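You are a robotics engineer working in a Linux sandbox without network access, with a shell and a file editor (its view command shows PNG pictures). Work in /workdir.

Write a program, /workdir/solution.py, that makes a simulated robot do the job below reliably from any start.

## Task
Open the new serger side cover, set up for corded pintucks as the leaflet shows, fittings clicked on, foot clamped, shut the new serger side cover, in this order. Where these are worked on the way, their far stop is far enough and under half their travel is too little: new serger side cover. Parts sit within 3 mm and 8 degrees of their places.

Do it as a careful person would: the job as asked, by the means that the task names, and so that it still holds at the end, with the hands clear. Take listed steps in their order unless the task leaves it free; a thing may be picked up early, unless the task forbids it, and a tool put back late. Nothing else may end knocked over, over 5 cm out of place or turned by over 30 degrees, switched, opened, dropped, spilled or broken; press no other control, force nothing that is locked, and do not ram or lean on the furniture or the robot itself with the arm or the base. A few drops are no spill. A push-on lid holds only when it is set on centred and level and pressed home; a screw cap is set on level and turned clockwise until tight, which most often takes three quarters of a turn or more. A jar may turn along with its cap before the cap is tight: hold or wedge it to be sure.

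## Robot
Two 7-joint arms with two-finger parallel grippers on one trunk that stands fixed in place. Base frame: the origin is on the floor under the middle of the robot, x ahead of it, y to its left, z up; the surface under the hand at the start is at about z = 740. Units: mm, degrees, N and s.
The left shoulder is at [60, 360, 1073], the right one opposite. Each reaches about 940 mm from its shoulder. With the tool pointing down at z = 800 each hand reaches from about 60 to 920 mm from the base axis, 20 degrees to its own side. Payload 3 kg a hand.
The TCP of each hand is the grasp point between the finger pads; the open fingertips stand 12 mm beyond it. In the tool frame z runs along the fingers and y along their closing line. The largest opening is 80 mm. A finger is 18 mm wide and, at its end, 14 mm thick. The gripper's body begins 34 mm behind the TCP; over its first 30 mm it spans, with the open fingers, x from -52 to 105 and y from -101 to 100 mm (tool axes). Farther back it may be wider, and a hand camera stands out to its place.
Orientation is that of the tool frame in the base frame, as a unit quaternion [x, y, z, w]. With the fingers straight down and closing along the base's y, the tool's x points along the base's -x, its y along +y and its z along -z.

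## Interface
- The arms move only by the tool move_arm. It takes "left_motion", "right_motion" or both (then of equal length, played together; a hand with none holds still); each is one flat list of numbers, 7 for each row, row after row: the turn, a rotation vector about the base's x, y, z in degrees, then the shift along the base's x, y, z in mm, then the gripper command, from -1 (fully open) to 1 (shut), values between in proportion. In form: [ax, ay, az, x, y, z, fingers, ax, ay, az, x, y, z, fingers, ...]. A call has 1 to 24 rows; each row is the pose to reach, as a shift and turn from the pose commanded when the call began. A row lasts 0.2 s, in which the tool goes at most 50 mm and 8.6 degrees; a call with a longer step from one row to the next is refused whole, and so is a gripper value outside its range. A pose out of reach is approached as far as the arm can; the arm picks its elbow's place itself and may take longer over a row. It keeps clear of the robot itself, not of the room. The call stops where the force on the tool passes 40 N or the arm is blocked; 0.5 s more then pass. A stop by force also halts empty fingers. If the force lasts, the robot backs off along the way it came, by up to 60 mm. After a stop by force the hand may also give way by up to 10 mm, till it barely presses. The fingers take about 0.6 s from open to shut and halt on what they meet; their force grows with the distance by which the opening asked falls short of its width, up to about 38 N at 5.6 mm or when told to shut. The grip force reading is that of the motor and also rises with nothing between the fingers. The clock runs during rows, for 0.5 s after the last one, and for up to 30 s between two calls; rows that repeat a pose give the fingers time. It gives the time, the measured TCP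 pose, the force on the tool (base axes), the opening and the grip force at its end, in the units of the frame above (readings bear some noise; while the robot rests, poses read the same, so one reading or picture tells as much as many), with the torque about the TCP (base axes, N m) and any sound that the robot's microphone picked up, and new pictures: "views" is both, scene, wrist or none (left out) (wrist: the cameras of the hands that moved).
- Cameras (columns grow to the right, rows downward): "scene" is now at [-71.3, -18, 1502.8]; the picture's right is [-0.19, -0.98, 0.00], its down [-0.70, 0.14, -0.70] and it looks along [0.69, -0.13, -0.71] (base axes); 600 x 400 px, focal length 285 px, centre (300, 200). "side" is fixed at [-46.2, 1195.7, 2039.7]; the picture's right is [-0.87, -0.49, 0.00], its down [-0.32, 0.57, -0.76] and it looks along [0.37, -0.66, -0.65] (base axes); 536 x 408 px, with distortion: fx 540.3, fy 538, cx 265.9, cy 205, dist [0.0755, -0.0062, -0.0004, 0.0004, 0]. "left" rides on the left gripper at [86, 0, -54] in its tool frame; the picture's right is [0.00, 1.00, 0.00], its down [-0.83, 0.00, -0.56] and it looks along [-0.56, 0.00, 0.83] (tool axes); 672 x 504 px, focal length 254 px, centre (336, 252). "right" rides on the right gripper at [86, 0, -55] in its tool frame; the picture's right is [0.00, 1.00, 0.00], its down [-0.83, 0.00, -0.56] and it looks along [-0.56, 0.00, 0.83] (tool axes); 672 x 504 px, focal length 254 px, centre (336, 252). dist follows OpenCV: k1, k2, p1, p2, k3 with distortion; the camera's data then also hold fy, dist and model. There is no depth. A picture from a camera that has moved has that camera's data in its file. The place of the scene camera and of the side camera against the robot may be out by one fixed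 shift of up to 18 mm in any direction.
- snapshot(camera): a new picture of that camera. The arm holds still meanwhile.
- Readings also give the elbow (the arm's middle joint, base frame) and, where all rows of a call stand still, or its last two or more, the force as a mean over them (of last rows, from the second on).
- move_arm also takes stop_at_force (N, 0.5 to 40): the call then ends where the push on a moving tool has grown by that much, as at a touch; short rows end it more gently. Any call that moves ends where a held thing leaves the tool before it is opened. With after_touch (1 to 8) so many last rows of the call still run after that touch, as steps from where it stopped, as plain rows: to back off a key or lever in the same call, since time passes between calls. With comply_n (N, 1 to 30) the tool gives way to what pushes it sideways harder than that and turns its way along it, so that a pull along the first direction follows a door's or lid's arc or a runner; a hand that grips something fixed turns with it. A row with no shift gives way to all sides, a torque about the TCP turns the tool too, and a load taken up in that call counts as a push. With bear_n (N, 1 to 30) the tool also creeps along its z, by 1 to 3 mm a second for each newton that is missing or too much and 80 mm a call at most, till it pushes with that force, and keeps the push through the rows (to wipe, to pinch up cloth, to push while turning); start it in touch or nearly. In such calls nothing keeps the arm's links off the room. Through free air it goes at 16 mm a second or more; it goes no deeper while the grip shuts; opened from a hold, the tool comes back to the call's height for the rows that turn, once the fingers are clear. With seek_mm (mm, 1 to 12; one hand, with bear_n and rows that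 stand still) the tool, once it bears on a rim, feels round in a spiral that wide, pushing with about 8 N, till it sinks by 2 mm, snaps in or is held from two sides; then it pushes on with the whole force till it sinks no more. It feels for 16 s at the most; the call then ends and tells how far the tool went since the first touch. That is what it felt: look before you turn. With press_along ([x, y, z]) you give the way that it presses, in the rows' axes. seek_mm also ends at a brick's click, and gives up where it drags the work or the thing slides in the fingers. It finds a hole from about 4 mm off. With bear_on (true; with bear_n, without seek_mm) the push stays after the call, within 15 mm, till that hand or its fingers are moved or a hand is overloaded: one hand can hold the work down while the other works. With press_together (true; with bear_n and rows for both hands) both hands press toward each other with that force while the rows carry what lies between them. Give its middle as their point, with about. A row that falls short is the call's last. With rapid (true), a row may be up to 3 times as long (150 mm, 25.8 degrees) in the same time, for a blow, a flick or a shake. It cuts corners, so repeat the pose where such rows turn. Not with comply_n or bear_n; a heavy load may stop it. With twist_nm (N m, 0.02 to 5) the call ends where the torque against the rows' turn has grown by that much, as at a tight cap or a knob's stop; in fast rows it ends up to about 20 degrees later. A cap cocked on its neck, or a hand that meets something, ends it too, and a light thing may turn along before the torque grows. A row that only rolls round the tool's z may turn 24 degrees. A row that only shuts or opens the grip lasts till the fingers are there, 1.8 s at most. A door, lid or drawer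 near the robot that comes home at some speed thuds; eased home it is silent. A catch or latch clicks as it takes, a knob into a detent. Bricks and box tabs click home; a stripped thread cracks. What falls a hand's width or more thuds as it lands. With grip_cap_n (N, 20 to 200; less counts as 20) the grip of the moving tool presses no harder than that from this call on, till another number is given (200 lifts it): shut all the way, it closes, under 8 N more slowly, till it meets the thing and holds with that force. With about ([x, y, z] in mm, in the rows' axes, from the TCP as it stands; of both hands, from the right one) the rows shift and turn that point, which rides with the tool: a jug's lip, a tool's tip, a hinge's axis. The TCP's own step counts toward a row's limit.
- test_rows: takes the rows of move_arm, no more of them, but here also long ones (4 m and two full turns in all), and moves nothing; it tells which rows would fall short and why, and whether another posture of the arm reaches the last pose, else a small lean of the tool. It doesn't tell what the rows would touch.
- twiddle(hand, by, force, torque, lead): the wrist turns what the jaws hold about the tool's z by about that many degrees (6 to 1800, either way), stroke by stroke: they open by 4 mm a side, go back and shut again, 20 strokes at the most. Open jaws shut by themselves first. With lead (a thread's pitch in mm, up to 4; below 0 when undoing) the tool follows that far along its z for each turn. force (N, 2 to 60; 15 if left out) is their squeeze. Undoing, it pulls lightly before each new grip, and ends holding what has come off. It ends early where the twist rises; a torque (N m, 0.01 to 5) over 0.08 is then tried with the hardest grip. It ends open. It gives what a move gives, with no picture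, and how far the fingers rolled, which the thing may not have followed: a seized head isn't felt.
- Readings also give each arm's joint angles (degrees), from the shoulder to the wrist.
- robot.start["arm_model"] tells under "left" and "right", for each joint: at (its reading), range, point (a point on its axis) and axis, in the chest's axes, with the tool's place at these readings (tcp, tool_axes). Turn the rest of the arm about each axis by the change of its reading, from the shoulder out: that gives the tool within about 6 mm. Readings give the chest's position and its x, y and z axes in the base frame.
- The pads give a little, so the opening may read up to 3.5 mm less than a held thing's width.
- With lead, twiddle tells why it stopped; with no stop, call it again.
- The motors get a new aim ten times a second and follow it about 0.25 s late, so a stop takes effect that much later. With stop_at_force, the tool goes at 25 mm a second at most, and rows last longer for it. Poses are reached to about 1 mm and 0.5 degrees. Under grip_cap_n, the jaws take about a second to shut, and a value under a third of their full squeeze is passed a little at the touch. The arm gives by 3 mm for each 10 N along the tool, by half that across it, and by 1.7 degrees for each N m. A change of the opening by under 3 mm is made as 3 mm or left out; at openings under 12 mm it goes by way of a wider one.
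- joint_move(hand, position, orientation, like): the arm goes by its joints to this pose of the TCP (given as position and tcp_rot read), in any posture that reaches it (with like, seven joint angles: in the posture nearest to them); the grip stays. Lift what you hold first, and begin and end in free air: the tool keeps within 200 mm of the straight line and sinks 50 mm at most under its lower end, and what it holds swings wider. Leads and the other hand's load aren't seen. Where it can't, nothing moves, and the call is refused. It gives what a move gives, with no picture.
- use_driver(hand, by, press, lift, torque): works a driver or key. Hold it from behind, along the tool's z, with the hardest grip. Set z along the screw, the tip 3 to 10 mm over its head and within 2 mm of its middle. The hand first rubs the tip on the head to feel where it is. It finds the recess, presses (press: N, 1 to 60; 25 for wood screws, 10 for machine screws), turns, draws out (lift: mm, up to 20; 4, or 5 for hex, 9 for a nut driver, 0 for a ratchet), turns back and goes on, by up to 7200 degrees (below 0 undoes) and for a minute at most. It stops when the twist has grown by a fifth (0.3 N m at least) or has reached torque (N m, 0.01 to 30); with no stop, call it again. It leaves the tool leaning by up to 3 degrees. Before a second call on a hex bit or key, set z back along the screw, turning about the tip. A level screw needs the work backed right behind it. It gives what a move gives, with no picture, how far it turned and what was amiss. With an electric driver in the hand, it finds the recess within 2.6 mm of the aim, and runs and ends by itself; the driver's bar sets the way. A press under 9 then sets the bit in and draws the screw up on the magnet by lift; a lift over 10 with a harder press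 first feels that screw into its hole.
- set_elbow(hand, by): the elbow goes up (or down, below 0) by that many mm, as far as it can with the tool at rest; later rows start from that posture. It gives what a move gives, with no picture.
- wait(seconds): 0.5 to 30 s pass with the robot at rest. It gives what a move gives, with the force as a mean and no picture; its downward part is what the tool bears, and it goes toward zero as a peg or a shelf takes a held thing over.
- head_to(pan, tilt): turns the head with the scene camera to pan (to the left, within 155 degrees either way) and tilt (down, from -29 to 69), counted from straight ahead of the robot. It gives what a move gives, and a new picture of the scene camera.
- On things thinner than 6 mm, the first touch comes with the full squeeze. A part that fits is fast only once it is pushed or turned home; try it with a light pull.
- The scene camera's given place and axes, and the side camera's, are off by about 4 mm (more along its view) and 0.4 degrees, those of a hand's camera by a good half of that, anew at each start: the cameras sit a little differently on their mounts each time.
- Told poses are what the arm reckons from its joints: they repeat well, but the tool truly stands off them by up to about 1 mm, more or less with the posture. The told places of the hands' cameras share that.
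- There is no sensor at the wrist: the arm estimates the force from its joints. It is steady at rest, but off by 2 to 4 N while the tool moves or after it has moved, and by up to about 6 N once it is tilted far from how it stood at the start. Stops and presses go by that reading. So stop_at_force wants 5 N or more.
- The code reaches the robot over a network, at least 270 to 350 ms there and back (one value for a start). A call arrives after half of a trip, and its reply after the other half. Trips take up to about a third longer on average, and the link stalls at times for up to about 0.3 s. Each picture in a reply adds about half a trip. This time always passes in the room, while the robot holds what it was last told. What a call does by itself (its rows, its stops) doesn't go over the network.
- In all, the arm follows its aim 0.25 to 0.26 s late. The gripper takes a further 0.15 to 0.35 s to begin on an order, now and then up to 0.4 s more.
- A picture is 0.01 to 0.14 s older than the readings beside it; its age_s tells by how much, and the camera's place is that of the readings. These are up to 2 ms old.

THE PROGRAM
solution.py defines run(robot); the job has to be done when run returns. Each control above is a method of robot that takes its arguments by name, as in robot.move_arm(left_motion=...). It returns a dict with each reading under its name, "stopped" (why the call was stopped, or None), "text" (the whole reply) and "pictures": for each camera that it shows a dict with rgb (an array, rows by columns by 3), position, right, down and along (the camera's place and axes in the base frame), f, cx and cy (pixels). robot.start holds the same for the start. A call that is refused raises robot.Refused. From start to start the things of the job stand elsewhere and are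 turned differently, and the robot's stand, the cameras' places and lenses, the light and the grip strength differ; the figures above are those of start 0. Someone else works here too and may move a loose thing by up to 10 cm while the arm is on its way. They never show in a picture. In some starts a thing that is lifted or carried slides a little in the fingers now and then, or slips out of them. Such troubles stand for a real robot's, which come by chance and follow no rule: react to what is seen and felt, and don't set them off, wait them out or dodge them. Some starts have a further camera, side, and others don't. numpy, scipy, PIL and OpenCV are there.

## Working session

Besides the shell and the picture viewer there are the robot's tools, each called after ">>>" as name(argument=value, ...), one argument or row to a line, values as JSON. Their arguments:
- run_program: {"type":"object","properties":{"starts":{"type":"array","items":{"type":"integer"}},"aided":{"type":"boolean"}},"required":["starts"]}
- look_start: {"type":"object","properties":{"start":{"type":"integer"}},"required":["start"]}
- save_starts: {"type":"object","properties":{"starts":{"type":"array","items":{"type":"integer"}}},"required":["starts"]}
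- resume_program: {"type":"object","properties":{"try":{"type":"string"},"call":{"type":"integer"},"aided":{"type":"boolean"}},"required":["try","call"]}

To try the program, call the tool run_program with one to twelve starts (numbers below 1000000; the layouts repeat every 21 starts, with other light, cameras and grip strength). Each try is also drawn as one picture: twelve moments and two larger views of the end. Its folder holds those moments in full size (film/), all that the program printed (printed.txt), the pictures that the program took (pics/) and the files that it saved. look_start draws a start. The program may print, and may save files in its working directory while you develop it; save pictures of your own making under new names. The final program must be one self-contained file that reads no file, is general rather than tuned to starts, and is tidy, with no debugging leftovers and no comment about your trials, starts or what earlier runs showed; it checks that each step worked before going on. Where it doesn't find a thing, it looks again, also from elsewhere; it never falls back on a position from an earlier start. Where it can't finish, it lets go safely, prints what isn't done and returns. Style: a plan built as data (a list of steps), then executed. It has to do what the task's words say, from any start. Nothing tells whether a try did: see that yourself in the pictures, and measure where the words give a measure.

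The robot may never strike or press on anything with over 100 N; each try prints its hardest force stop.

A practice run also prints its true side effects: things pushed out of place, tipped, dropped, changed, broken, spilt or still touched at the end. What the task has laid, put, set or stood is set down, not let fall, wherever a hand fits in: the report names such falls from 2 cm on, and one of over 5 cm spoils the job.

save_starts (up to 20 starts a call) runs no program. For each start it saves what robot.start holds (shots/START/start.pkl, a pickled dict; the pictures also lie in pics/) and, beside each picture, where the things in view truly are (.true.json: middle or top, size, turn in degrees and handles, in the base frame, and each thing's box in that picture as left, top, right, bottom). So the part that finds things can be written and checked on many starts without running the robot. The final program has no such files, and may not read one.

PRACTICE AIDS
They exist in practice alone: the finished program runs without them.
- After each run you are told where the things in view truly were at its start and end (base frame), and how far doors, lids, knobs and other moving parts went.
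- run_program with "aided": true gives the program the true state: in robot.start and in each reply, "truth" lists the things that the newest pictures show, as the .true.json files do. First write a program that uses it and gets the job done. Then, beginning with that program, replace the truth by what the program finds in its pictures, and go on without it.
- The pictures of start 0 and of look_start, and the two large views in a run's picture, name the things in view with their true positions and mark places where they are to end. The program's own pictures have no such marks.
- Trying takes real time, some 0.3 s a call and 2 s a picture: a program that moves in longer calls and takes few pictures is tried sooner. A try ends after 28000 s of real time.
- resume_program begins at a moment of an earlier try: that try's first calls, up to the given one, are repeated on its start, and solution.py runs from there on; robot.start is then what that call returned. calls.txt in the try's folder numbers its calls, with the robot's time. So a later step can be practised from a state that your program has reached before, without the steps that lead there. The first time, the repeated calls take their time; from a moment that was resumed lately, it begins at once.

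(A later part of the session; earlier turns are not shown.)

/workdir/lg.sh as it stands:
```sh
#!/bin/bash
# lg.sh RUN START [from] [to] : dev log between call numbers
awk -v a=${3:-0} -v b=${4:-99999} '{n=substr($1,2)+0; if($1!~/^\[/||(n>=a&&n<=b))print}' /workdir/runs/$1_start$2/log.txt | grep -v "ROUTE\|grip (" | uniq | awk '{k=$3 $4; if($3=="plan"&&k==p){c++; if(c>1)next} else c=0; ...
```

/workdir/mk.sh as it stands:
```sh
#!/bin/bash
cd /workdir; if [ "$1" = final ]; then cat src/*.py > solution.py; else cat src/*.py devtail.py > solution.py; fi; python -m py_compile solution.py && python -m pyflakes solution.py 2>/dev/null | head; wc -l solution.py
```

```bash
cd /workdir && cat src/k_job.py devtail.py exp/drop2.py exp/dA.py exp/dB.py
```

```text
# ---------------------------------------------------------------- the steps

FOOT_READY, FOOT_SEAT = level(-64, -70.4, BED, -90), level(-30.1, -70.2, BED, -90)
GUIDE_READY, GUIDE_SEAT = level(-116, -118, BED, -42), level(-74.4, -66.6, 849, -90)
TOE_GRASP = placed(pointing(90, 48), vec(0, -16, 1.3), PAD_TIP)


class Job(Worker):
    """Each step raises Trouble unless it has seen, felt or heard that it worked, and may then be begun anew."""

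    def survey(self):
        self.stand_clear()
        views = self.look_round(self.whim * CHANCE.uniform((-20, -20, -10), (20, 20, 0)))
        found = calibrate((self.left, self.right), views)
        self.bench.find_all(views)
        self.bench.map_clutter(views, found)
        self.first_views, foot = views, self.parts["foot"]
        unseen = [part for part in self.parts.values() if part.pose is None and part.kind is not STAND]
        for part in unseen:
            part.seen = self.parts["guide"].located().middle() if part is foot else self.bench.serger.at((0, -200, TABLE))
            if not (part is foot and self.spot(foot, foot.seen)):
                self.seek(part, views)
        if unseen:
            self.bench.map_clutter(views, found)

    def see_at_plate(self, hand, part):
        """Measures the foot or the guide against the needle plate. Returns its pose on the serger."""
        self.open_to(hand, OPEN)
        self.travel(hand, self.on_serger(-115, -70, 925, 0, 0, (0, 0, 0)))
        view = hand.look()
        self.bench.find_plate(view)
        starts = [part.pose.shifted(by * self.bench.plate.R[:, 0]) for by in (0, -3, 3, -7)]
        score, pose = best_fit([view], part.kind.shape, starts, (3, 3, 0, 0, 0, 4), reaches=(6, 4, 2, 1.5))
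        if score < 0.55:
            self.inspect(part)
            raise Trouble(f"the {part.name} isn't where it was put")
        part.pose = pose
        return self.bench.plate.inverse() @ pose

    def lay(self, name, place):
        """Lays the foot or the guide ready on the bed, unless it lies there about as it should."""
        part, place = self.parts[name], self.bench.serger @ place
        if part.pose is None or not part.is_at(place, 40):
            self.inspect(part)
        if not part.is_at(place, 12) or abs(wrapped(part.pose.yaw - place.yaw)) > 15:
            self.bring([part], [Spot([place], ("bed", "cover top"), 12)])

    def cover_grasp(self, angle):
        handle = self.bench.cover_frame(angle).at((-29.5, 5.5, 83))
        return placed(pointing(self.bench.serger.yaw + 90, angle / 5 - 80), handle, (7, 0, 8))

    def swing_cover(self, angle):
        hand, start, heard = self.left, self.bench.cover, len(self.rig.sounds)
        arc = [self.cover_grasp(a) for a in np.linspace(start, angle + 3, int(abs(angle - start) / 2) + 2)]
        self.open_to(hand, 56)
        self.travel(hand, arc[0].backed(45), arc)
        with self.reaching_in(hand):
            hand.touch(arc[0], 5, 12)
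            self.close_on(hand, "cover's handle", 40)
            hand.play(arc[1:] + arc[-1:])
            for beyond in range(1, -11, -2) if angle == 0 else ():
                if self.rig.heard(heard) or not hand.go(self.cover_grasp(beyond), step=1.5):
                    break
            self.bench.cover = float(min(np.arange(0, COVER_TRAVEL + 1),
                                         key=lambda a: np.linalg.norm(self.cover_grasp(a).p - hand.pose.p)))
            if hand.gap < 30 or abs(self.bench.cover - angle) > 4 or angle == 0 and not self.rig.heard(heard):
                raise Trouble("the cover hasn't come along")
        self.bench.cover = angle

    @contextlib.contextmanager
    def by_the_toe(self, hand, pose):
        """Grips the foot's toe just over the plate, from the tool's pose for that. Gives how much higher it grips."""
        back = self.bench.serger.R @ vec(-25, 0, 15)
        self.open_to(hand, 30)
        self.travel(hand, pose.shifted(back), [pose])
        hand.go_exactly(pose.shifted(4 * Z), step=8)
        hand.touch(pose.shifted(-4 * Z), 1)
        lift = (hand.pose.p[2] - pose.p[2] + 0.3) * Z
        with self.reaching_in(hand, back):
            hand.go_exactly(pose.shifted(lift))
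            self.close_on(hand, "foot", 18)
            yield lift

    def toe_hand(self):
        return self.handiest([self.bench.serger @ place @ TOE_GRASP for place in (FOOT_READY, FOOT_SEAT)])

    def slide_foot(self):
        hand, foot, serger = self.toe_hand(), self.parts["foot"], self.bench.serger
        if not foot.is_at(serger @ FOOT_SEAT, 25):
            self.lay("foot", FOOT_READY)
        self.see_at_plate(hand, foot)
        pose, goal = foot.pose @ TOE_GRASP, self.bench.plate @ FOOT_SEAT @ TOE_GRASP
        for _ in range(4):
            with self.by_the_toe(hand, pose) as lift:
                if (np.abs((goal.p - pose.p) @ serger.R[:, :2]) > (22, 3)).any():
                    hand.go_exactly(goal.shifted(lift - 20 * serger.R[:, 0]), step=2, stop_at_force=15)
                hand.go_exactly(goal.shifted(lift), step=1.5, stop_at_force=15)
            foot.pose = serger @ FOOT_SEAT
            seen = self.see_at_plate(hand, foot)
            error = FOOT_SEAT.p - seen.p
            if np.abs(error[:2]).max() < 1.1 and abs(seen.yaw - FOOT_SEAT.yaw) < 2.5:
                return
            pose, goal = goal, goal.shifted(serger.R @ (error * (1, 1, 0)))
        raise Trouble("the foot doesn't come to its place under the presser bar")

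    def lever_push(self, angle, lift=0.0):
        u, _, z = Pose(LEVER_PIVOT, turn(Y, -angle)).at((-23, 0, 0))
        return self.on_serger(u - 10, 37.2, z + 8 + lift, 90, -78, (-9, 0, 12))

    def clamp_foot(self):
        hand, aside = self.left, 35 * self.bench.serger.R[:, 1]
        self.open_to(hand, 0)
        self.travel(hand, self.lever_push(0, 12).shifted(aside), [self.lever_push(0), self.lever_push(60)])
        hand.go_exactly(self.lever_push(0, 6), step=6, stop_at_force=9)
        heard = len(self.rig.sounds)
        with self.reaching_in(hand, self.lever_push(45, 6), self.lever_push(45, 8).shifted(aside)):
            hand.play([self.lever_push(angle) for angle in range(0, 41, 3)])
            for angle in range(45, 90, 6):
                clicked = self.rig.heard(heard)
                if not hand.go(self.lever_push(angle), step=1.3) or clicked:
                    break
        if not self.rig.heard(heard):
            raise Trouble("the lever hasn't clicked down")

    def try_foot(self):
        """Tries the foot with a light pull and push, which also draws its pin into the notch if it is just beside it."""
        hand, foot = self.toe_hand(), self.parts["foot"]
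        error = FOOT_SEAT.p[0] - self.see_at_plate(hand, foot).p[0]
        onward = math.copysign(1, error) * self.bench.serger.R[:, 0]
        with self.by_the_toe(hand, foot.pose @ TOE_GRASP):
            start, reached = hand.aim, []
            for by in (3, -2, 3):
                hand.go(start.shifted((abs(error) + by) * onward), step=1)
                reached.append(hand.pose.p @ onward)
            hand.go(start.shifted(abs(error) * onward), step=1)
        if np.ptp(reached) > 2.2 or np.linalg.norm((self.see_at_plate(hand, foot).p - FOOT_SEAT.p)[:2]) > 1.8:
            raise Trouble("the foot isn't held")
        foot.loose = False

    @staticmethod
    def tube_grasp(guide, height):
        return guide @ placed(pointing(90, 40), vec(4, -1, height), PAD_TIP)

    def drop_in_guide(self):
        """Takes the guide by its tube, the only grip that has room at the pocket, and lowers it in."""
        hand, guide = self.right, self.parts["guide"]
        pose, seat = self.tube_grasp(guide.pose, 6), self.bench.plate @ GUIDE_SEAT
        self.open_to(hand, 14)
        self.travel(hand, pose.shifted(25 * Z), [pose, self.tube_grasp(seat, 16), self.tube_grasp(seat, 6)])
        hand.go_exactly(pose.shifted(12 * Z), step=8)
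        hand.must_go(pose.shifted(3 * Z), step=4)
        hand.touch(pose.shifted(-4 * Z), 0.7, 5)
        height = 6.6 + hand.pose.p[2] - pose.p[2]
        with self.reaching_in(hand, pose.shifted(25 * Z)):
            if abs(height - 6.4) > 2.5:
                raise Trouble("the fingers don't come down beside the guide's tube")
            hand.go(self.tube_grasp(guide.pose, height))
            self.close_on(hand, "guide", 9.5)
            self.hold = Hold(hand, guide, pose)
        goal = self.tube_grasp(seat, height)
        hand.must_go(hand.aim.shifted(4 * Z), goal.shifted(10 * Z), step=9)
        for offset in ((0, 0), (-1.2, 0), (1.2, 0), (0, 1.2), (0, -1.2), (-2.4, 0), (2.4, 0)):
            if self.set_down(goal.shifted(seat.R @ vec(*offset[::-1], 0)), 7) < 3.5:
                break
        self.let_go(15, hand.pose.shifted(22 * Z))

    def seat_guide(self):
        hand, guide = self.right, self.parts["guide"]
        if not guide.is_at(self.bench.serger @ GUIDE_SEAT, 8):
            self.lay("guide", GUIDE_READY)
        in_pocket = np.linalg.norm((self.see_at_plate(hand, guide).p - GUIDE_SEAT.p)[:2]) < 4
        if not in_pocket:
            self.drop_in_guide()
        hand.grip(0)
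        top = placed(pointing(self.bench.serger.yaw, 40), guide.pose.at((4, 0, 15.3)), PAD_TIP)
        if in_pocket:
            self.travel(hand, top.shifted(20 * Z), [top])
        if not self.press_on(hand, top):
            raise Trouble("the guide hasn't snapped in")
        guide.pose, guide.loose = self.bench.plate @ GUIDE_SEAT, False

    def mount(self, names, pin, height, snaps=False):
        """Puts one of the named parts on a pin. A holder may slide down the last bit, where no hand fits in."""
        parts, seat = [self.parts[name] for name in names if self.parts[name].loose], self.bench.seat(pin, height)
        self.bring(parts, [seat] + [seat.raised(8), seat.raised(17)] * (parts[0].kind is HOLDER), snaps).loose = False

    def in_mast(self, angle, rise, cost):
        return Spot([self.bench.serger @ level(*MAST, MAST_TOP - BAR_DEPTH, 90 + angle)], ("mast",), rise, cost)

    def raise_bar(self):
        self.bring([self.parts["bar"]],
                   [self.in_mast(angle, BAR_DEPTH + 20, 0.03 * abs(angle)) for angle in range(-180, 180, 20)])

    def bar_askew(self):
        return wrapped(self.parts["bar"].located().pose.yaw - self.bench.serger.yaw - 90)

    def turn_bar(self):
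        bar = self.parts["bar"]
        self.raise_bar()
        for _ in range(6):
            if abs(self.bar_askew()) < 3:
                return
            masts = [self.in_mast(share * self.bar_askew(), 0, 6 * share) for share in (0, 0.3, 0.55, 0.75)]
            _, _, take, leave = self.chooser().next_leg([bar], masts)
            hand, pose = take.hand, self.approach(bar, take)
            angle = wrapped(leave.place.yaw - bar.pose.yaw)
            arc = [spun(pose, part, bar.pose.p) for part in np.linspace(0, angle, int(abs(angle) / 4) + 2)]
            with self.reaching_in(hand, take.empty):
                hand.touch(pose, 6, 12)
                self.close_on(hand, "thread bar", take.grasp.gap)
                hand.play(arc + arc[-1:])
                bar.pose = spun(bar.pose, heading(hand.pose.R[:, 2]) - heading(pose.R[:, 2]), bar.pose.p)
            self.follow_up(hand, bar, bar.pose)
        raise Trouble("the thread bar doesn't come round")

    def click_bar(self):
        hand, bar = self.right, self.parts["bar"]
        crown = bar.located().pose.at((0, 0, 177))
        tops = (placed(pointing(azimuth + 180, tilt), crown, (-9, 0, 12))
                for tilt in (-50, -65, -35) for azimuth in self.bench.serger.yaw + vec(0, 20, 40, -20))
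        self.open_to(hand, 0)
        top = next((top for top in tops if self.try_travel(hand, top.shifted(25 * Z), [top])), None)
        if top is None or not self.press_on(hand, top):
            raise Trouble("the thread bar hasn't snapped in")
        bar.loose = False
        self.try_travel(hand, hand.aim.backed(60))
        self.follow_up(hand, bar, bar.pose)
        if abs(self.bar_askew()) > 7:
            raise Trouble("the thread bar has snapped in askew")

    def stand_clear(self):
        for hand in (self.left, self.right):
            self.park(hand)


# ---------------------------------------------------------------- the plan

HOLDERS = ("holder 1", "holder 2", "holder 3")
PLAN = [
    ("look the table over", Job.survey),
    ("lay the foot ready on the needle plate", Job.lay, "foot", FOOT_READY),
    ("lay the guide ready on the bed", Job.lay, "guide", GUIDE_READY),
    ("open the side cover", Job.swing_cover, COVER_TRAVEL),
    ("slide the foot under the presser bar", Job.slide_foot),
    ("clamp the foot with the lever", Job.clamp_foot),
    ("try the foot with a light pull", Job.try_foot),
    ("click the guide into its pocket", Job.seat_guide),
    ("put a cone holder on the middle pin", Job.mount, HOLDERS, 1, DECK),
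    ("put a cone holder on the left pin", Job.mount, HOLDERS, 0, DECK),
    ("put a cone holder on the right pin", Job.mount, HOLDERS, 2, DECK),
    ("put the yellow cone on the middle pin", Job.mount, ["yellow cone"], 1, DECK + 4),
    ("put the orange cone on the left pin", Job.mount, ["orange cone"], 0, DECK + 4),
    ("put the blue cone on the right pin", Job.mount, ["blue cone"], 2, DECK + 4),
    ("put the cord reel on the front pin", Job.mount, ["reel"], 3, DECK),
    ("click the cap on over the reel", Job.mount, ["cap"], 3, DECK + 36, True),
    ("stand the thread bar in the mast", Job.raise_bar),
    ("turn the bar's long arm to the left", Job.turn_bar),
    ("click the bar home", Job.click_bar),
    ("shut the side cover", Job.swing_cover, 0.0),
    ("take the hands clear", Job.stand_clear)]
TRIES = 8


def carry_out(job, title, action, *arguments):
    """Does one step, beginning anew after each trouble. False if it can't be done."""
    for attempt in range(TRIES):
        try:
            job.whim = min(attempt, 3.0)
            if attempt:
                job.recover()
            action(job, *arguments)
            print(f"done: {title}")
            return True
        except Exception as trouble:
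            print(f"trouble: {title}: {trouble}")
    return False


def run(robot):
    job = Job(robot)
    for number, step in enumerate(PLAN):
        if not carry_out(job, *step):
            for action in (job.free_hands, job.stand_clear):
                    action()
            print("not done:", "; ".join(title for title, *_ in PLAN[number:]))
            return


# ---- dev logging
import pickle as _pickle, time as _time, traceback as _tb, builtins as _b
_LOG=open('log.txt','w');_VIEWS=[];_S={'n':0,'job':None}
def _r(x,n=1): return np.round(np.asarray(x,float),n).tolist()
def _log(*a):
    j=_S['job'];_b.print(f"[{_S['n']} t{j.rig.reply.get('time',0):.0f}]" if j else '',*a,file=_LOG,flush=True)
def print(*a):
    _log('#####',*a)
    if not str(a[0]).startswith('done'): _b.print(f"[{_S['n']}]",*a)
    import sys
    e=sys.exc_info()[1]
    if e is not None and not isinstance(e,Trouble): _b.print('BUG',_tb.format_exc()[-500:]);_log('BUG',_tb.format_exc())
def tilt_of(R): return math.degrees(math.atan2(-R[2, 0], -R[2, 2]))
Hand.azimuth=lambda self,R: self.middle + wrapped(heading(R[:, 1]) - 90.0 - self.middle)
def _loc(p):
    F=_S['job'].bench.serger
    return _r(F.local(p) if F else p)
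def _pp(P):
    if P is None: return None
    F=_S['job'].bench.serger
    return f"{_loc(P.p)} yaw {wrapped(P.yaw-(F.yaw if F else 0)):.1f} lean {math.degrees(math.acos(np.clip(P.R[2,2],-1,1))):.0f}"
def _wrap(cls,name,post):
    f=getattr(cls,name)
    def g(self,*a,**k):
        t=_time.process_time();out=f(self,*a,**k);post(self,out,_time.process_time()-t,*a,**k);return out
    setattr(cls,name,g)
_call=Rig.call
def _c(self,control,**k):
    n=len(self.sounds);_S['n']+=1
    try: out=_call(self,control,**k)
    except Trouble as t:
        h=self.left if k.get('hand')=='left' else self.right;_log('  REFUSED',str(t)[:70],_r(h.pose.p,0),_r(h.joints,0),_r(k.get('position',0),0),_r(k.get('like',0),0));raise
    if self.halt or len(self.sounds)>n or control not in('move_arm','joint_move') or 'seek_mm' in k:
        h=self.left if 'left_motion' in k or k.get('hand')=='left' else self.right
        _log('  call',control,h.side,_loc(h.pose.p),'F',_r(h.force),'gap',h.gap,self.sounds[n:],(self.halt or '')[:(220 if '40 N' in (self.halt or '') else 40)],[l for l in out['text'].splitlines() if l.split(':')[0].split('_')[0].split()[0] not in('left','right','time','chest','head','stopped','heard')][:3] if 'seek_mm' in k else '')
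    return out
Rig.call=_c
def _look(h,v,t):
    _VIEWS.append(dict(n=_S['n'],side=h.side,tool=(h.pose.p,h.pose.R),gap=h.gap,truth=h.rig.reply.get('truth')));_log('  look',h.side,_loc(h.pose.p),f'az {h.azimuth(h.pose.R):.0f} tilt {tilt_of(h.pose.R):.0f} gap {h.gap}')
_wrap(Hand,'look',_look)
_wrap(Hand,'touch',lambda h,o,t,*a,**k:_log('  touch short',_r(o),_loc(h.pose.p)))
_wrap(Hand,'press',lambda h,o,t,*a,**k:_log('  press',o,_loc(h.pose.p)))
_wrap(Hand,'grip',lambda h,o,t,*a,**k:_log('  grip',a,h.gap))
_wrap(Hand,'plan',lambda h,o,t,s,g,*a,**k:(o is None or t>2) and _log('  plan',h.side,_loc(g.p),f'az {h.azimuth(g.R):.0f} tilt {tilt_of(g.R):.0f}',o and (len(o),sum(x[2]>FREE for x in o)),f'{t:.1f}s',_r(h.joints,0)))
_wrap(Worker,'set_down',lambda w,o,t,*a,**k:_log('  set_down height',_r(o)))
_wrap(Worker,'feel_in',lambda w,o,t,*a,**k:_log('  feel_in height',_r(o)))
_wrap(Bench,'find',lambda b,o,t,p,*a,**k:_log('  find',p.name,o,_pp(p.pose),f'{t:.1f}s'))
_wrap(Bench,'find_serger',lambda b,o,t,*a,**k:_log('  serger',b.serger and (_r(b.serger.p),_r(b.serger.yaw,2))))
_meas=Bench.measure
def _m(b,p,views,*a,**k):
    before=p.pose;o=_meas(b,p,views,*a,**k)
    import sys
    if sys._getframe(1).f_code.co_name!='review' or not o: _log('  measure',sys._getframe(1).f_code.co_name,p.name,o,_pp(p.pose),'by',_r(p.pose.p-before.p),_r(fit(views,p.kind.shape,p.pose,(0,)*6,reaches=(2,))[1],2))
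    return o
Bench.measure=_m
_chk=Hold.check
def _ck(h):
    s=h.pose;o=_chk(h);_VIEWS[-1]['hold']=(h.part.name,s.p,s.R)
    if h.pose is not s: _log('  SLID in hand',_r(h.pose.p-s.p),_r(rotation_vector(h.pose.R@s.R.T)))
    return o
Hold.check=_ck
_wrap(Job,'see_at_plate',lambda j,o,t,h,p:_log('  at plate',p.name,_r(o.p),_r(o.yaw)))
_wrap(Bench,'find_plate',lambda b,o,t,v:_log('  plate',_pp(b.plate)))
def _tl(R): return round(math.copysign(math.degrees(math.acos(-R[2,2])),tilt_of(R)))
_wrap(Chooser,'next_leg',lambda c,o,t,*a:_log('  move',o.part.name,o.take.hand.side,'tilt',_tl(o.take.pose.R),_tl(o.leave.pose.R),'az',round(o.take.hand.azimuth(o.take.pose.R)),round(o.take.hand.azimuth(o.leave.pose.R)),'room',round(o.take.score),round(o.leave.score),_r(o.take.loaded[0],0),o.leave.spot.ground[0],_pp(o.leave.place),'offset',_r(o.leave.spot.offset.p[2]),_r(rotation_vector(o.leave.spot.offset.R),0),f'{t:.0f}s'))
_wrap(Bench,'candidates',lambda b,o,t,p,v,pl,f=False:f and _log('  candidates',p.name,len(v),[_pp(x) for x in o[:4]],f'{t:.0f}s'))
_wrap(Hand,'take_route',lambda h,o,t,s,r:len(h.load) and _log('  carried',len(r),'top',round(max(x.pose.p[2] for x in r))))
_play=Hand.play
def _p(h,poses,**k):
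    q0=h.joints;q=h.chain.follow(poses,q0);q=q[0,-1] if len(q) else None
    o=_play(h,poses,**k)
    if o and (q is None or np.abs(q-h.joints).max()>4): _log('  JOINTS',h.side,len(poses),_r(q0,0),'->',_r(h.joints,0),'model',q is not None and _r(q,0))
    return o
Hand.play=_p
_wrap(Hand,'take_route',lambda h,o,t,s,r:np.abs(h.joints-r[-1].posture).max()>4 and _log('  ROUTE END',h.side,_r(h.joints,0),'planned',_r(r[-1].posture,0)))
_hi=Hold.__init__
def _hin(h,*a): _hi(h,*a);_log('  HOLD',h.part.name,h.gap)
Hold.__init__=_hin
import zlib as _z, base64 as _b64
_RESUME=None
def _flat(x):
    if isinstance(x,Pose): return ('POSE',x.p.tolist(),x.R.tolist())
    if isinstance(x,Part): return ('PART',x.name)
    if isinstance(x,Hand): return ('HAND',x.side)
    if isinstance(x,dict): return {k:_flat(v) for k,v in x.items()}
    if type(x) in (list,tuple): return type(x)(_flat(v) for v in x)
    return x
def _unflat(x,j):
    if type(x) is tuple and x and type(x[0]) is str and x[0] in('POSE','PART','HAND'): return Pose(*x[1:]) if x[0]=='POSE' else j.parts[x[1]] if x[0]=='PART' else getattr(j,x[1])
    if isinstance(x,dict): return {k:_unflat(v,j) for k,v in x.items()}
    if type(x) in (list,tuple): return type(x)(_unflat(v,j) for v in x)
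    return x
_rel=Relief.__init__
def _ri(s,cells,heights): _rel(s,cells,heights);s.heights=heights
Relief.__init__=_ri
def _save(j,title):
    b=j.bench;pick=lambda o,*no:_flat({k:v for k,v in vars(o).items() if k not in no})
    st=dict(n=_S['n'],title=title,bench=pick(b,'parts','clutter','bare'),bare=None if b.bare is None else np.uint8(np.minimum(b.bare,255)),heights=b.clutter and np.int16(b.clutter[0].heights),
            parts={k:pick(p,'kind') for k,p in j.parts.items()},hands={h.side:_flat(dict(correction=h.correction,opening=h.opening,aim=h.aim,load=h.load)) for h in (j.left,j.right)},
            first=[(v.hand.side,_flat(v.pose)) for v in j.first_views],hold=j.hold and {**pick(j.hold,'back'),'back':()},model={k:j.rig.robot.start.get(k) for k in('arm_model','chest position','chest axes')})
    open(f"state_{_S['n']}.b64",'w').write(_b64.b64encode(_z.compress(_pickle.dumps(st))).decode())
def _restore(j,st):
    vars(j.bench).update(_unflat(st['bench'],j));j.bench.bare=None if st['bare'] is None else st['bare']*1.0
    if len(st['heights']): j.bench.clutter=[Relief(grid(*REACH,10),st['heights']*1.0)]
    for k,v in st['parts'].items(): vars(j.parts[k]).update(_unflat(v,j))
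    for k,v in st['hands'].items(): vars(getattr(j,k)).update(_unflat(v,j))
    if st['hold']: j.hold=Hold.__new__(Hold);vars(j.hold).update(_unflat(st['hold'],j))
    _S['n']=st['n']
_co=carry_out
def carry_out(job,title,*a):
    if _RESUME and not _S.get('on') and title!=_RESUME['title']: return True
    _S['on']=True;_S['title']=title;_save(job,title);return _co(job,title,*a)
_rec=Job.recover
def _rc(j,*a): _save(j,_S.get('title'));return _rec(j,*a)
Job.recover=_rc
_init=Job.__init__
def _i(self,robot):
    if _RESUME: robot.start.update({k:v for k,v in _RESUME['model'].items() if k not in robot.start})
    _init(self,robot);_S['job']=self
    if _RESUME: _restore(self,_RESUME)
Job.__init__=_i
_run=run
def run(robot):
    try: _run(robot)
    except Exception: _b.print(_tb.format_exc()[-900:]);_log(_tb.format_exc())
    j=_S['job'];F=j.bench.serger
    _pickle.dump(dict(views=_VIEWS,corr={h.side:(h.correction.p,h.correction.R) for h in (j.left,j.right)},serger=F and (F.p,F.R)),open('views.pkl','wb'))
    _b.print('calls',_S['n'],'cpu',round(_time.process_time()))

# ---- experiment: let parts go on their way, to practise the recovery
import random as _rnd
_tr=Hand.take_route;_done=set();_rng=[]
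def _t(h,solids,route):
    j=_S['job']
    if not _rng and j.bench.serger: _rng.append(_rnd.Random(int(j.bench.serger.p[0]*100)))
    if j.hold and j.hold.hand is h and j.hold.part.name in _WANT and j.hold.part.name not in _done and len(route)>6:
        rng=_rng[0];_done.add(j.hold.part.name);k=rng.randrange(1,int(len(route)*_UPTO))
        if k>1: _tr(h,solids,route[:k])
        if rng.random()<_TIP and j.hold.part.kind is not BAR:
            for a in rng.sample([-55,55,-45,45],4):
                P=sweep([h.aim,Pose(h.aim.p,turn(h.aim.R[:,1],a)@h.aim.R)])
                if len(h.steps_along(solids,P,h.joints,8))==len(P): h.go(*P[1:],pause=False);break
        _log('DROPPED',j.hold.part.name,_loc(h.pose.p));h.grip(70);h.play([h.aim]*4);h.grip(0);h.load=NO_LOAD
        raise Trouble('let go')
    return _tr(h,solids,route)
Hand.take_route=_t
_co2=carry_out
def carry_out(job,title,action,*a):
    if not _co2(job,title,action,*a):
        print('FAILED',title)
        with contextlib.suppress(Trouble): job.free_hands()
        if action is not Job.mount: return False
        p=next(job.parts[n] for n in a[0] if job.parts[n].loose and (n in _done or len(a[0])==1))
        p.loose=False;p.pose=p.pose or level(2000,0,0)
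    return True
TRIES=5
_WANT={'holder 1','holder 3','yellow cone','blue cone','reel','cap','bar'};_UPTO,_TIP=0.6,0.8
PLAN=[PLAN[0]]+PLAN[8:19]
_WANT={'foot','guide'};_UPTO,_TIP=0.95,0.4
PLAN=PLAN[:3]
```

```bash
cd /workdir && ./mk.sh; ./lg.sh 046 0 20 110; echo ......; ./lg.sh 046 0 460 480; echo ....; ./lg.sh 046 0 635 650
```

```text
2509 solution.py
[20 t35]   look right [380.0, -190.4, 1200.2] az -5 tilt 22 gap 80.2
[23 t41]   look right [659.9, -380.0, 1220.0] az -30 tilt -20 gap 80.2
[25 t44]   look right [559.7, -750.3, 1199.9] az -20 tilt 10 gap 80.2
[28 t49]   look right [619.6, -620.2, 1199.9] az 60 tilt 10 gap 80.2
[30 t54]   look right [700.3, -499.8, 1200.0] az 105 tilt -8 gap 80.2
[30 t54]   serger ([518.1, 70.0, 0.0], 19.98)
[30 t54]   find guide True [126.4, 92.1, 756.0] yaw -100.8 lean 0 10.4s
[30 t54]   find foot True [132.3, 143.6, 760.0] yaw -101.4 lean 0 1.7s
[30 t54]   find reel True [-243.5, -306.5, 740.0] yaw -20.0 lean 0 0.9s
[30 t54]   find cap True [-135.3, -355.8, 740.0] yaw -20.0 lean 0 0.5s
[30 t54]   find bar True [133.5, -428.8, 750.2] yaw -17.3 lean 0 13.4s
[30 t54]   find holder 1 True [-175.2, -565.5, 740.0] yaw -20.0 lean 0 1.5s
[30 t54]   find holder 2 True [-97.7, -471.2, 740.0] yaw -20.0 lean 0 1.4s
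[30 t54]   find holder 3 True [-27.9, -331.5, 740.0] yaw -20.0 lean 0 1.4s
[30 t54]   find orange cone True [52.9, -565.9, 740.0] yaw -20.0 lean 0 0.4s
[30 t54]   find yellow cone True [-61.9, -630.2, 740.0] yaw -20.0 lean 0 0.5s
[30 t54]   find blue cone True [-23.3, -490.8, 740.0] yaw -20.0 lean 0 0.6s
[30 t54] ##### done: look the table over
[30 t54]   move holder 1 right tilt 10 10 az 55 -100 room 12 12 [0.0, 0.0, 160.0] pin 1 [153.0, -258.8, 949.0] yaw -120.0 lean 0 offset 0.0 [0.0, 0.0, 0.0] 0s
[33 t90]   look right [-175.6, -565.8, 923.2] az 55 tilt 10 gap 39.1
[35 t92]   look right [-175.1, -566.1, 828.6] az 55 tilt 10 gap 39.1
[35 t92]   measure approach holder 1 True [-174.5, -565.0, 740.0] yaw 35.0 lean 0 by [0.5, 0.7, 0.0] [0.99]
[35 t92]   measure approach holder 1 True [-174.6, -565.0, 740.0] yaw 35.0 lean 0 by [-0.0, -0.0, 0.0] [1.0, 0.99]
[38 t99]   touch short 0.7 [-174.7, -565.9, 773.4]
[39 t101]   HOLD holder 1 27.4
[40 t104]   plan right [153.3, -258.3, 1053.4] az -100 tilt 10 None 16.6s [-25.0, 5.0, 5.0, 136.0, 15.0, 38.0, -87.0]
[40 t104] ##### trouble: put a cone holder on the middle pin: the right hand finds no way
[41 t123]   carried 5 top 933
[42 t125] DROPPED holder 1 [-216.3, -523.9, 889.0]
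[43 t128]   call move_arm right [-216.6, -523.7, 888.2] F [-1.8, -0.4, 1.3] gap 69.5 ['heard: thud']  
[45 t131] ##### trouble: put a cone holder on the middle pin: let go
[50 t140]   look left [6.0, 274.6, 1219.8] az -10 tilt 8 gap 80.2
[53 t146]   look left [-122.9, 66.0, 1200.2] az 15 tilt 22 gap 80.2
[56 t151]   look left [150.4, 115.3, 1219.7] az 20 tilt -20 gap 80.2
[59 t157]   look left [222.4, 312.7, 1200.2] az -60 tilt 10 gap 80.2
[61 t160]   look left [231.1, 160.4, 1200.4] az -105 tilt -8 gap 80.2
[66 t169]   look right [-260.0, -458.4, 1220.0] az 5 tilt 8 gap 79.4
[68 t173]   look right [-218.7, -197.4, 1199.9] az -5 tilt 22 gap 79.4
[71 t179]   look right [-20.6, -471.2, 1219.7] az -30 tilt -20 gap 79.4
[73 t182]   look right [-240.9, -784.9, 1200.1] az -20 tilt 10 gap 79.4
[76 t188]   look right [-139.8, -682.8, 1200.0] az 60 tilt 10 gap 79.4
[78 t192]   look right [-23.8, -598.1, 1199.6] az 105 tilt -8 gap 79.4
[78 t192]   measure search reel True [-243.7, -306.7, 740.0] yaw -20.0 lean 0 by [-0.1, -0.2, 0.0] [0.78, 0.56, 0.0, 0.93, 0.93, 0.92, 0.96, 0.93]
[78 t192]   measure search cap True [-135.1, -356.2, 740.0] yaw -20.0 lean 0 by [0.3, -0.3, 0.0] [0.85, 0.87, 0.71, 0.0, 0.0, 1.0, 1.0, 1.0, 1.0, 1.0]
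[78 t192]   measure search bar True [133.5, -429.0, 750.2] yaw -17.2 lean 0 by [0.1, -0.2, -0.0] [0.46, 0.38, 0.0, 0.37, 0.38, 0.89, 0.68, 0.9, 0.73, 0.75]
[78 t192]   measure search holder 2 True [-97.1, -470.2, 740.0] yaw -20.0 lean 0 by [0.3, 1.1, 0.0] [0.73, 1.0, 0.15, 0.05, 0.94, 0.89, 1.0, 0.86, 0.92, 0.98]
[78 t192]   measure search holder 3 True [-27.9, -331.7, 740.0] yaw -20.0 lean 0 by [0.0, -0.1, 0.0] [0.36, 0.64, 0.0, 0.08, 0.09, 0.9, 0.87, 0.9, 0.85, 0.85]
[78 t192]   measure search orange cone True [52.4, -566.3, 740.0] yaw -20.0 lean 0 by [-0.4, -0.5, 0.0] [0.06, 0.78, 0.09, 0.12, 0.96, 0.73, 0.93, 0.95, 0.94, 1.0]
[78 t192]   measure search yellow cone True [-62.2, -630.4, 740.0] yaw -20.0 lean 0 by [-0.2, -0.3, 0.0] [0.88, 0.11, 0.97, 1.0, 0.89, 0.9, 0.91, 1.0]
[78 t192]   measure search blue cone True [-23.4, -491.1, 740.0] yaw -20.0 lean 0 by [-0.1, -0.3, 0.0] [0.46, 0.71, 0.0, 0.0, 0.93, 0.95, 0.98, 0.86, 0.91, 0.9]
[78 t192]   candidates holder 1 11 ['[-105.7, -520.9, 765.9] yaw 163.0 lean 106'] 15s
[78 t192]   plan right [-51.0, -533.8, 856.1] az 10 tilt 0 None 0.0s [-10.0, 15.0, -0.0, 80.0, -7.0, 81.0, -114.0]
[80 t214]   look right [-56.4, -507.3, 855.9] az 55 tilt -0 gap 79.4
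[84 t222]   look right [-91.2, -562.3, 856.7] az -80 tilt 0 gap 79.4
[84 t222]   candidates holder 1 2 ['[-105.5, -520.5, 765.7] yaw 164.3 lean 107'] 4s
[84 t222]   find holder 1 True [-105.5, -520.5, 765.7] yaw 164.3 lean 107 3.9s
[84 t222]   move holder 2 right tilt 10 10 az -35 -100 room 12 12 [0.0, 20.0, 4.0] pin 1 [153.0, -258.8, 949.0] yaw -120.0 lean 0 offset 0.0 [0.0, 0.0, 0.0] 0s
[87 t232]   look right [-97.3, -470.0, 923.4] az -35 tilt 10 gap 39.5
[89 t235]   look right [-98.0, -469.8, 828.5] az -35 tilt 10 gap 39.5
[89 t235]   measure approach holder 2 True [-96.6, -469.2, 740.0] yaw -55.0 lean 0 by [0.1, 1.1, 0.0] [0.86]
[89 t235]   measure approach holder 2 True [-96.6, -469.3, 740.0] yaw -55.0 lean 0 by [-0.0, -0.0, 0.0] [0.87, 0.87]
[92 t241]   touch short 1.1 [-96.3, -469.6, 773.8]
[93 t243]   HOLD holder 2 27.4
[94 t247]   plan right [153.3, -258.3, 1053.4] az -100 tilt 10 (64, np.int64(62)) 2.3s [4.0, 5.0, -6.0, 137.0, -9.0, 30.0, 41.0]
[98 t258]   JOINTS right 5 [37.0, 58.0, -41.0, 36.0, 25.0, 97.0, 113.0] -> [49.0, 50.0, -50.0, 60.0, 26.0, 87.0, 108.0] model [47.0, 48.0, -45.0, 60.0, 23.0, 86.0, 109.0]
[98 t258]   carried 64 top 1180
[99 t260]   look right [153.2, -257.7, 1053.3] az -100 tilt 10 gap 27.4
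[102 t268]   call move_arm right [152.4, -258.6, 982.8] F [-1.1, 1.4, 2.3] gap 27.4 [] stopped in row 19 (right hand): the forc 
[102 t268]   touch short 3.0 [152.4, -258.6, 982.8]
[102 t268]   set_down height -0.1
......
[460 t1085]   look right [153.5, -187.0, 1092.5] az 55 tilt 0 gap 50.5
[460 t1085]   measure follow_up orange cone True [153.6, -186.4, 953.0] yaw 35.0 lean 0 by [0.4, 0.4, 0.0] [0.98]
[460 t1085] ##### done: put the orange cone on the left pin
[460 t1085]   move blue cone right tilt -33 60 az -125 60 room 12 12 [0.0, 0.0, 160.0] bed [-102.0, -156.0, 855.0] yaw 40.0 lean 0 offset 0.0 [0.0, 0.0, 0.0] 0s
[464 t1094]   look right [-105.1, -550.8, 913.3] az -125 tilt -33 gap 50.5
[466 t1097]   look right [-104.9, -551.2, 818.7] az 235 tilt -33 gap 50.5
[466 t1097]   measure approach blue cone True [-32.3, -499.2, 769.5] yaw 33.9 lean 95 by [-0.5, -0.2, 3.5] [0.97]
[466 t1097]   measure approach blue cone True [-32.3, -499.2, 769.6] yaw 24.5 lean 96 by [0.0, -0.0, 0.1] [0.97, 0.96]
[468 t1102]   touch short 0.5 [-105.6, -550.3, 763.8]
[469 t1104]   HOLD blue cone 39.1
[471 t1112]   REFUSED what was gripped has slipped out of the fingers [606.0, -328.0, 1048.0] [-5.0, -5.0, 1.0, 135.0, 66.0, 42.0, 7.0] [605.0, -323.0, 1051.0] [0.0, -5.0, -4.0, 13
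[471 t1112] ##### trouble: put the blue cone on the right pin: what was gripped has slipped out of the fingers
[475 t1118]   look left [6.2, 274.4, 1220.0] az -10 tilt 8 gap 80.2
[478 t1124]   look left [-122.9, 66.1, 1199.7] az 15 tilt 22 gap 80.2
....
[638 t1493]   look right [-133.8, -357.3, 908.0] az 55 tilt 10 gap 31.2
[640 t1496]   look right [-133.4, -357.8, 812.5] az 55 tilt 10 gap 31.2
[640 t1496]   measure approach cap True [-132.1, -355.5, 740.0] yaw 35.0 lean 0 by [0.5, 1.8, 0.0] [1.0]
[640 t1496]   measure approach cap True [-132.5, -355.7, 740.0] yaw 35.0 lean 0 by [-0.3, -0.4, 0.0] [1.0, 0.84]
[643 t1502]   touch short 0.9 [-133.3, -356.7, 758.1]
[644 t1503]   HOLD cap 19.4
[645 t1506]   REFUSED what was gripped has slipped out of the fingers [514.0, -311.0, 856.0] [-3.0, 8.0, 10.0, 149.0, 21.0, 18.0, -68.0] 0.0 0.0
[645 t1506] ##### trouble: click the cap on over the reel: what was gripped has slipped out of the fingers
[649 t1512]   look left [5.9, 274.1, 1220.2] az -10 tilt 8 gap 80.2
```

```bash
cd /workdir && cat src/e_eye.py src/f_fit.py
```

```text
# ---------------------------------------------------------------- seeing

COLOURS = {"red": (0.70, 0.25, 0.26), "orange": (0.52, 0.25, 0.09), "yellow": (0.56, 0.45, 0.11),
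           "blue": (0.15, 0.30, 0.43), "purple": (0.17, 0.08, 0.25), "wood": (0.80, 0.63, 0.47)}
DARKEST = {"grey": 0.54, "black": 0.25}


class View:
    """A picture from a hand's camera."""

    def __init__(self, hand, picture):
        axes = np.array([picture[name] for name in ("right", "down", "along")], float).T
        self.hand, self.told = hand, Pose(hand.pose.at(HAND_CAMERA.p), Rotation.from_matrix(axes).as_matrix())
        self.pose, self.tool, self.gap = self.told @ hand.correction, hand.pose, hand.gap
        self.focal, self.centre = picture["f"], vec(picture["cx"], picture["cy"]) - 0.5
        self.raw = np.asarray(picture["rgb"], np.uint8)
        self.clear = self.uncovered(hand.gap)
        shown = self.raw[self.clear][::7].astype(np.float32)
        sums = shown.sum(1)
        self.white = np.median(shown[sums >= np.percentile(sums, 75)], axis=0)
        self.masks = {}

    def uncovered(self, gap):
        """Where the hand's own fingers and body don't hide the room."""
        mask = np.ones(self.raw.shape[:2], np.uint8)
        pieces = [corners((-20, -40, -40), (21, 40, -33))]
        for side in (1, -1):
            pad = corners((-10, -1, -7), (10, 15, 13))
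            shank = np.vstack([corners((-11, 4, -7), (11, 15, -5)), corners((-12, 10, -36), (12, 29, -30))])
            pieces += [(piece + (0, gap / 2, 0)) * (1, side, 1) for piece in (pad, shank)]
        for piece in pieces:
            local = HAND_CAMERA.local(piece)
            pixels = local[:, :2] / local[:, 2:] * self.focal + self.centre
            cv2.fillConvexPoly(mask, cv2.convexHull(pixels.round().astype(np.int32)), 0)
        mask[int(self.centre[1] + 0.8 * self.focal):] = 0
        return cv2.erode(mask, np.ones((5, 5), np.uint8), borderValue=0) > 0

    def project(self, points):
        """The pixels of points; those behind the camera fall far outside the picture."""
        local = self.pose.local(points)
        depth = local[..., 2:]
        return np.where(depth > 10, local[..., :2] / np.maximum(depth, 10) * self.focal + self.centre, -1e4)

    def rays(self, pixels):
        flat = (np.asarray(pixels, float) - self.centre) / self.focal
        return unit(np.concatenate([flat, np.ones_like(flat[..., :1])], -1) @ self.pose.R.T)

    def at_height(self, pixels, z):
        rays = self.rays(pixels)
        return self.pose.p + rays * (z - self.pose.p[2]) / np.minimum(rays[..., 2:], -1e-3)

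    def shows(self, pixels, mask=None):
        """Whether the pixels lie in the uncovered part of the picture, or in a mask."""
        rows, columns = self.clear.shape
        column, row = np.moveaxis(np.clip(pixels + 0.5, 0, (columns - 1, rows - 1)).astype(int), -1, 0)
        return (self.clear if mask is None else mask)[row, column]

    def covered_by(self, solids):
        mask = np.zeros(self.clear.shape, np.uint8)
        for pixels in (self.project(solid.corners()) for solid in solids):
            if pixels.min() > -5e3:
                cv2.fillConvexPoly(mask, cv2.convexHull(np.int32(pixels)), 1)
        return mask > 0

    def tinted(self, colour, points):
        """Whether the picture has a colour where these points would be."""
        if colour not in self.masks:
            self.masks[colour] = looks(self.raw / self.white, colour) & self.clear
        return self.shows(self.project(points), self.masks[colour])

    def compare(self, earlier):
        """Marks as "new" what stands out in this view, but didn't in an earlier one from the same place."""
        def standing_out(rgb):
            rgb = cv2.GaussianBlur(np.float32(rgb), (0, 0), 0.8)
            return np.abs(rgb - cv2.medianBlur(np.uint8(np.clip(rgb * 200, 0, 255)), 61) / 200).max(-1)
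        pixels = np.moveaxis(np.indices(self.clear.shape)[::-1], 0, -1)
        before = earlier.colours(earlier.project(self.at_height(pixels, TABLE)))
        rise = standing_out(self.raw / self.white) - ndimage.maximum_filter(standing_out(before), 3)
        self.masks["new"] = (rise > 0.04) & self.clear

    def colours(self, pixels):
        """The colours at rows of pixels, as shares of white."""
        return cv2.remap(self.raw, np.float32(pixels), None, cv2.INTER_LINEAR) / self.white


def strength(rgb, colour):
    """How much of a colour there is: about 1 on it and 0 beside it, in proportion where they mix."""
    if colour in DARKEST:
        return rgb.mean(-1) * -1.6
    chroma = vec(*COLOURS[colour]) - np.mean(COLOURS[colour])
    return rgb @ (chroma / (chroma @ chroma))


def looks(rgb, colour, leeway=1.0):
    """Which of the colours could be this one, in any light or shade."""
    hsv = cv2.cvtColor(np.float32(rgb).reshape(1, -1, 3), cv2.COLOR_RGB2HSV).reshape(rgb.shape)
    hue, saturation, value = np.moveaxis(hsv, -1, 0)
    if colour in DARKEST:
        return (value < DARKEST[colour] * leeway) & (saturation * value < 0.08 * leeway)
    own_hue, own_saturation, _ = cv2.cvtColor(np.float32([[COLOURS[colour]]]), cv2.COLOR_RGB2HSV)[0, 0]
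    spread = 12 if own_hue < 60 or colour == "red" else 30
    return ((np.abs(wrapped(hue - own_hue)) < spread * leeway) & (saturation * value > 0.05 / leeway) &
            (saturation > 0.5 * own_saturation / leeway ** 2) & (saturation < 1.55 * own_saturation * leeway))


# ---------------------------------------------------------------- fitting shapes to pictures

def depth_in(polygon, pixels):
    """How far inside a convex outline the pixels lie."""
    along = unit(np.roll(polygon, -1, 0) - polygon)
    return ((pixels[:, None] - polygon) * (along[:, ::-1] * (-1, 1))).sum(-1).min(1)


class Shape:
    """How a thing looks: convex pieces (colour, corners), the upper ones last, and straight edges.

    The colour "any" stands for an outline of either contrast; a piece without a colour only hides others.
    """

    def __init__(self, pieces=(), edges=()):
        self.pieces = [(colour, np.array(points, float)) for colour, points in pieces]
        self.edges = np.array(edges, float).reshape(-1, 2, 3)
        self.corners = np.vstack([points for _, points in self.pieces] or [self.edges[:, 0]])
        self.middle = (self.corners.min(0) + self.corners.max(0)) / 2
        self.tints = [(colour, points) for colour, points in self.pieces if colour not in (None, "any")]

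    def outline(self, view, pose):
        """For each piece: its colour, points on the outline, and the way out in the picture."""
        hulls = []
        eye = pose.local(view.pose.p)
        for colour, points in self.pieces if eye[2] > self.middle[2] else self.pieces[::-1]:
            pixels = view.project(pose.at(points))
            if pixels.min() < -5e3:
                return
            order = cv2.convexHull(np.float32(pixels), returnPoints=False)[:, 0]
            edge_on = np.ptp(points[:, 2]) == 0 and unit(eye - points[0])[2] < 0.2
            if len(order) > 2 and not edge_on:
                hulls.append((colour, points[order], pixels[order]))
        for k, (colour, points, _) in enumerate(hulls):
            if colour:
                spots, normals = self.along(view, pose, points, np.roll(points, -1, 0))
                pixels, free = view.project(pose.at(spots)), np.ones(len(spots), bool)
                for j, (other, _, polygon) in enumerate(hulls):
                    if j > k or j < k and other == colour:
                        free &= depth_in(polygon, pixels + normals) < -0.3
                yield colour, spots[free], normals[free]
        if len(self.edges):
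            yield ("any", *self.along(view, pose, self.edges[:, 0], self.edges[:, 1]))

    @staticmethod
    def along(view, pose, a, b):
        """Evenly spaced points on the lines from a to b, with the lines' normals in the picture."""
        runs = view.project(pose.at(b)) - view.project(pose.at(a))
        lengths = np.linalg.norm(runs, axis=1)
        lengths[lengths > 2000] = 0
        ends = np.cumsum(lengths)
        count = int(np.clip(ends[-1] / 2, 12, 240)) if ends[-1] > 6 else 0
        at = (np.arange(count) + 0.5) / max(count, 1) * ends[-1]
        line = np.searchsorted(ends, at)
        share = 1 - (ends[line] - at) / lengths[line]
        return a[line] + (b - a)[line] * share[:, None], unit(runs[line])[:, ::-1] * (1, -1)


def edges_near(view, colour, pixels, normals, reach):
    """How far along each normal the edge of a colour lies, and whether there is a clear one."""
    steps = np.arange(-reach - 2, reach + 2.1, 0.5)
    rgb = view.colours(pixels[:, None] + normals[:, None] * steps[:, None])
    if colour == "any":
        amount = rgb.mean(-1)
        drop = np.abs(amount[:, :-4] - amount[:, 4:]) / (amount.mean(1, keepdims=True) + 0.03)
    else:
        amount = strength(rgb, colour)
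        drop = amount[:, :-4] - amount[:, 4:]
    steps, each = steps[2:-2], np.arange(len(pixels))
    peaks = np.where(drop >= ndimage.maximum_filter1d(drop, 3, axis=1), drop, 0)
    best = 2 + np.argmax((np.minimum(peaks, 0.3 + 0.3 * peaks) * (1 - 0.4 * (steps / reach) ** 2))[:, 2:-2], 1)
    window = np.stack([drop[each, best + k] for k in range(-2, 3)], 1)
    weights = np.maximum(window - 0.6 * window[:, 2:3], 1e-6)
    clear = peaks[each, best] > 0.09
    if colour != "any":
        clear &= looks(rgb[each, best - 1], colour, 1.5)
    return steps[best] + weights @ np.arange(-1, 1.1, 0.5) / weights.sum(1), clear


def fit(views, shape, pose, leeway, axes=np.eye(3), reaches=(6, 3, 2, 1.5)):
    """Moves a shape onto its outline in the views.

    The leeway says how far it may shift along, and turn about, each of the axes. Returns the pose
    and, for each view that should show it, the share of the outline that was found.
    """
    leeway, start, x = vec(*leeway), pose, np.zeros(6)

    def moved(by):
        return Pose(start.p + axes @ (by * leeway)[:3], from_vector(axes @ (by * leeway)[3:]) @ start.R)
    for reach in reaches:
        pose, nudged = moved(x), [moved(x + 1e-3 * e) for e in np.eye(6)]
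        slopes, offsets, shares = [np.empty((0, 6))], [np.empty(0)], []
        for view in views:
            found = shown = whole = 0
            for colour, spots, normals in shape.outline(view, pose):
                pixels = view.project(pose.at(spots))
                seen = view.shows(pixels + 2 * normals) & view.shows(pixels - 2 * normals)
                whole += len(seen)
                if seen.any():
                    spots, normals, pixels = spots[seen], normals[seen], pixels[seen]
                    zoom = max(1.0, 0.55 * view.focal / view.pose.local(pose.at(spots))[:, 2].mean())
                    offset, clear = edges_near(view, colour, pixels, normals, reach * zoom)
                    slope = np.stack([((view.project(p.at(spots)) - pixels) * normals).sum(1) for p in nudged], 1)
                    slopes.append(slope[clear] * 1e3)
                    offsets.append(offset[clear])
                    found, shown = found + (clear & (np.abs(offset) < 1.2 * zoom)).sum(), shown + len(clear)
            if shown > 0.3 * whole:
                shares.append(found / shown)
        slope, offset, step = np.vstack(slopes), np.concatenate(offsets), np.zeros(6)
        for scale in (reach, reach / 2, reach / 4, reach / 4):
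            weighted = slope.T / (1 + ((offset - slope @ step) / scale) ** 2)
            step = np.linalg.solve(weighted @ slope + np.eye(6), weighted @ offset - x)
        x = x + step
    return moved(x), shares


def support(shares):
    """One figure for how well a fit held: other things may hide the shape in half of the views."""
    return float(np.mean(sorted(shares)[len(shares) // 2:])) if shares else 0.0


def best_fit(views, shape, starts, leeway, **options):
    """The best of the fits from several starts: (support, pose)."""
    pose, shares = max((fit(views, shape, start, leeway, **options) for start in starts),
                       key=lambda pair: sum(pair[1]) / (len(pair[1]) + 0.2))
    return support(shares), pose


def end_of_rod(view, top, end):
    """The pixel where a plain rod ends, going down it from a point toward and past the point where it should end."""
    a, b = view.project([top, end])
    line = a + np.arange(0, np.linalg.norm(b - a) + 40, 0.5)[:, None] * unit(b - a)
    line = line[view.shows(line)]
    strip = view.colours(line[:, None] + np.outer(np.arange(-2, 3), unit(b - a)[::-1] * (1, -1)))
    change = np.abs(strip[6:] - strip[:-6]).mean((1, 2))
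    marked = np.flatnonzero(change > max(0.04, 3 * np.median(change[:60]))) if len(change) > 60 else []
    return line[3 + marked[0] + np.argmax(change[marked[0]:][:7])] if len(marked) else None


def agreement(views, colour, points, places):
    """How well the views show a colour on a piece, and others round it, with the piece shifted to each of the places."""
    middle, radius = points.mean(0), np.linalg.norm((points - points.mean(0))[:, :2], axis=1).max()
    inner = middle + 0.6 * (points[::len(points) // 8 + 1] - middle)
    outer = rings((1.2 * radius + 4, points[:, 2].min()), count=6) + middle * (1, 1, 0)
    total, weights = np.zeros(len(places)), np.full(len(places), 0.25 * len(views))
    for view in views:
        seen = np.flatnonzero(view.shows(view.project(places + middle)))
        inside, outside = (view.tinted(colour, places[seen, None] + probes).mean(1) for probes in (inner, outer))
        total[seen] += inside - outside
        weights[seen] += 1
    return total / weights


def likely(views, shape, attitudes, places, count):
    """For those of the places where a shape's colours, or something new, show best: the likeliest poses there."""
    compared = [view for view in views if "new" in view.masks]
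    signs = [(compared, "new", points) for colour, points in shape.pieces[:2] if colour and compared]
    signs += [(views, colour, points) for colour, points in shape.tints]
    anchor = signs[0][2].mean(0)
    attitudes = [attitude.shifted(-attitude.at(anchor) * (1, 1, 0)) for attitude in attitudes]
    heights = attitudes[0].at(shape.corners)[:, 2]
    probes = places[:, None] + np.outer(np.linspace(heights.min(), heights.max(), 4), Z)
    places = places[sum(view.tinted(colour, probes).any(1) * 1 for some, colour, _ in signs for view in some) > (len(views) > 3)]
    scores = np.array([np.mean([agreement(some, colour, attitude.at(points), places) for some, colour, points in signs], 0)
                       for attitude in attitudes])
    groups, size = [], np.clip(np.ptp(shape.corners, axis=0).max() / 2, 22, 40)
    while len(groups) < count and scores.max(initial=0) > 0.04:
        near = np.linalg.norm(places - places[np.argmax(scores.max(0))], axis=1) < size
        tops = scores[:, near].max(1)
        groups.append([attitudes[k].shifted(np.average(places[near], 0, np.maximum(scores[k, near] - 0.6 * tops[k], 0)))
                       for k in np.argsort(-tops)[:12] if tops[k] > 0.3 * tops.max()])
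        scores[:, near] = 0
    return groups


def unhidden(eye, point, solids, margin=0.0):
    return distances(solids, np.linspace(eye, point, 40)[:-1]).min() > margin


def in_sight(view, point, solids, margin=0.0):
    """Whether a point is in the picture, with none of the solids before it."""
    return view.shows(view.project(point)) and unhidden(view.pose.p, point, solids, margin)


def search(views, shape, groups, leeway, solids):
    """The best fit of a shape from each group of poses: (support, pose), the best first."""
    found = []
    for poses in groups:
        middle = poses[0].at(shape.middle)
        near = sorted((view for view in views if in_sight(view, middle + 10 * Z, solids)),
                      key=lambda view: np.linalg.norm(view.pose.p - middle))[:6]
        found.append(best_fit(near, shape, poses, leeway, reaches=(8, 5, 3, 2, 1.5)))
        if len(poses) > 1 and any(np.linalg.norm(view.pose.p - middle) < 250 for view in near):
            pivot = shape.tints[0][1].mean(0)
            poses = [spun(pose, yaw, pose.at(pivot)) for pose in poses for yaw in (-10, 0, 10)]
            found.append(best_fit(near, shape, poses, leeway, reaches=(3, 2, 1.5, 1.5)))
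    return sorted(found, key=lambda pair: -pair[0])
```

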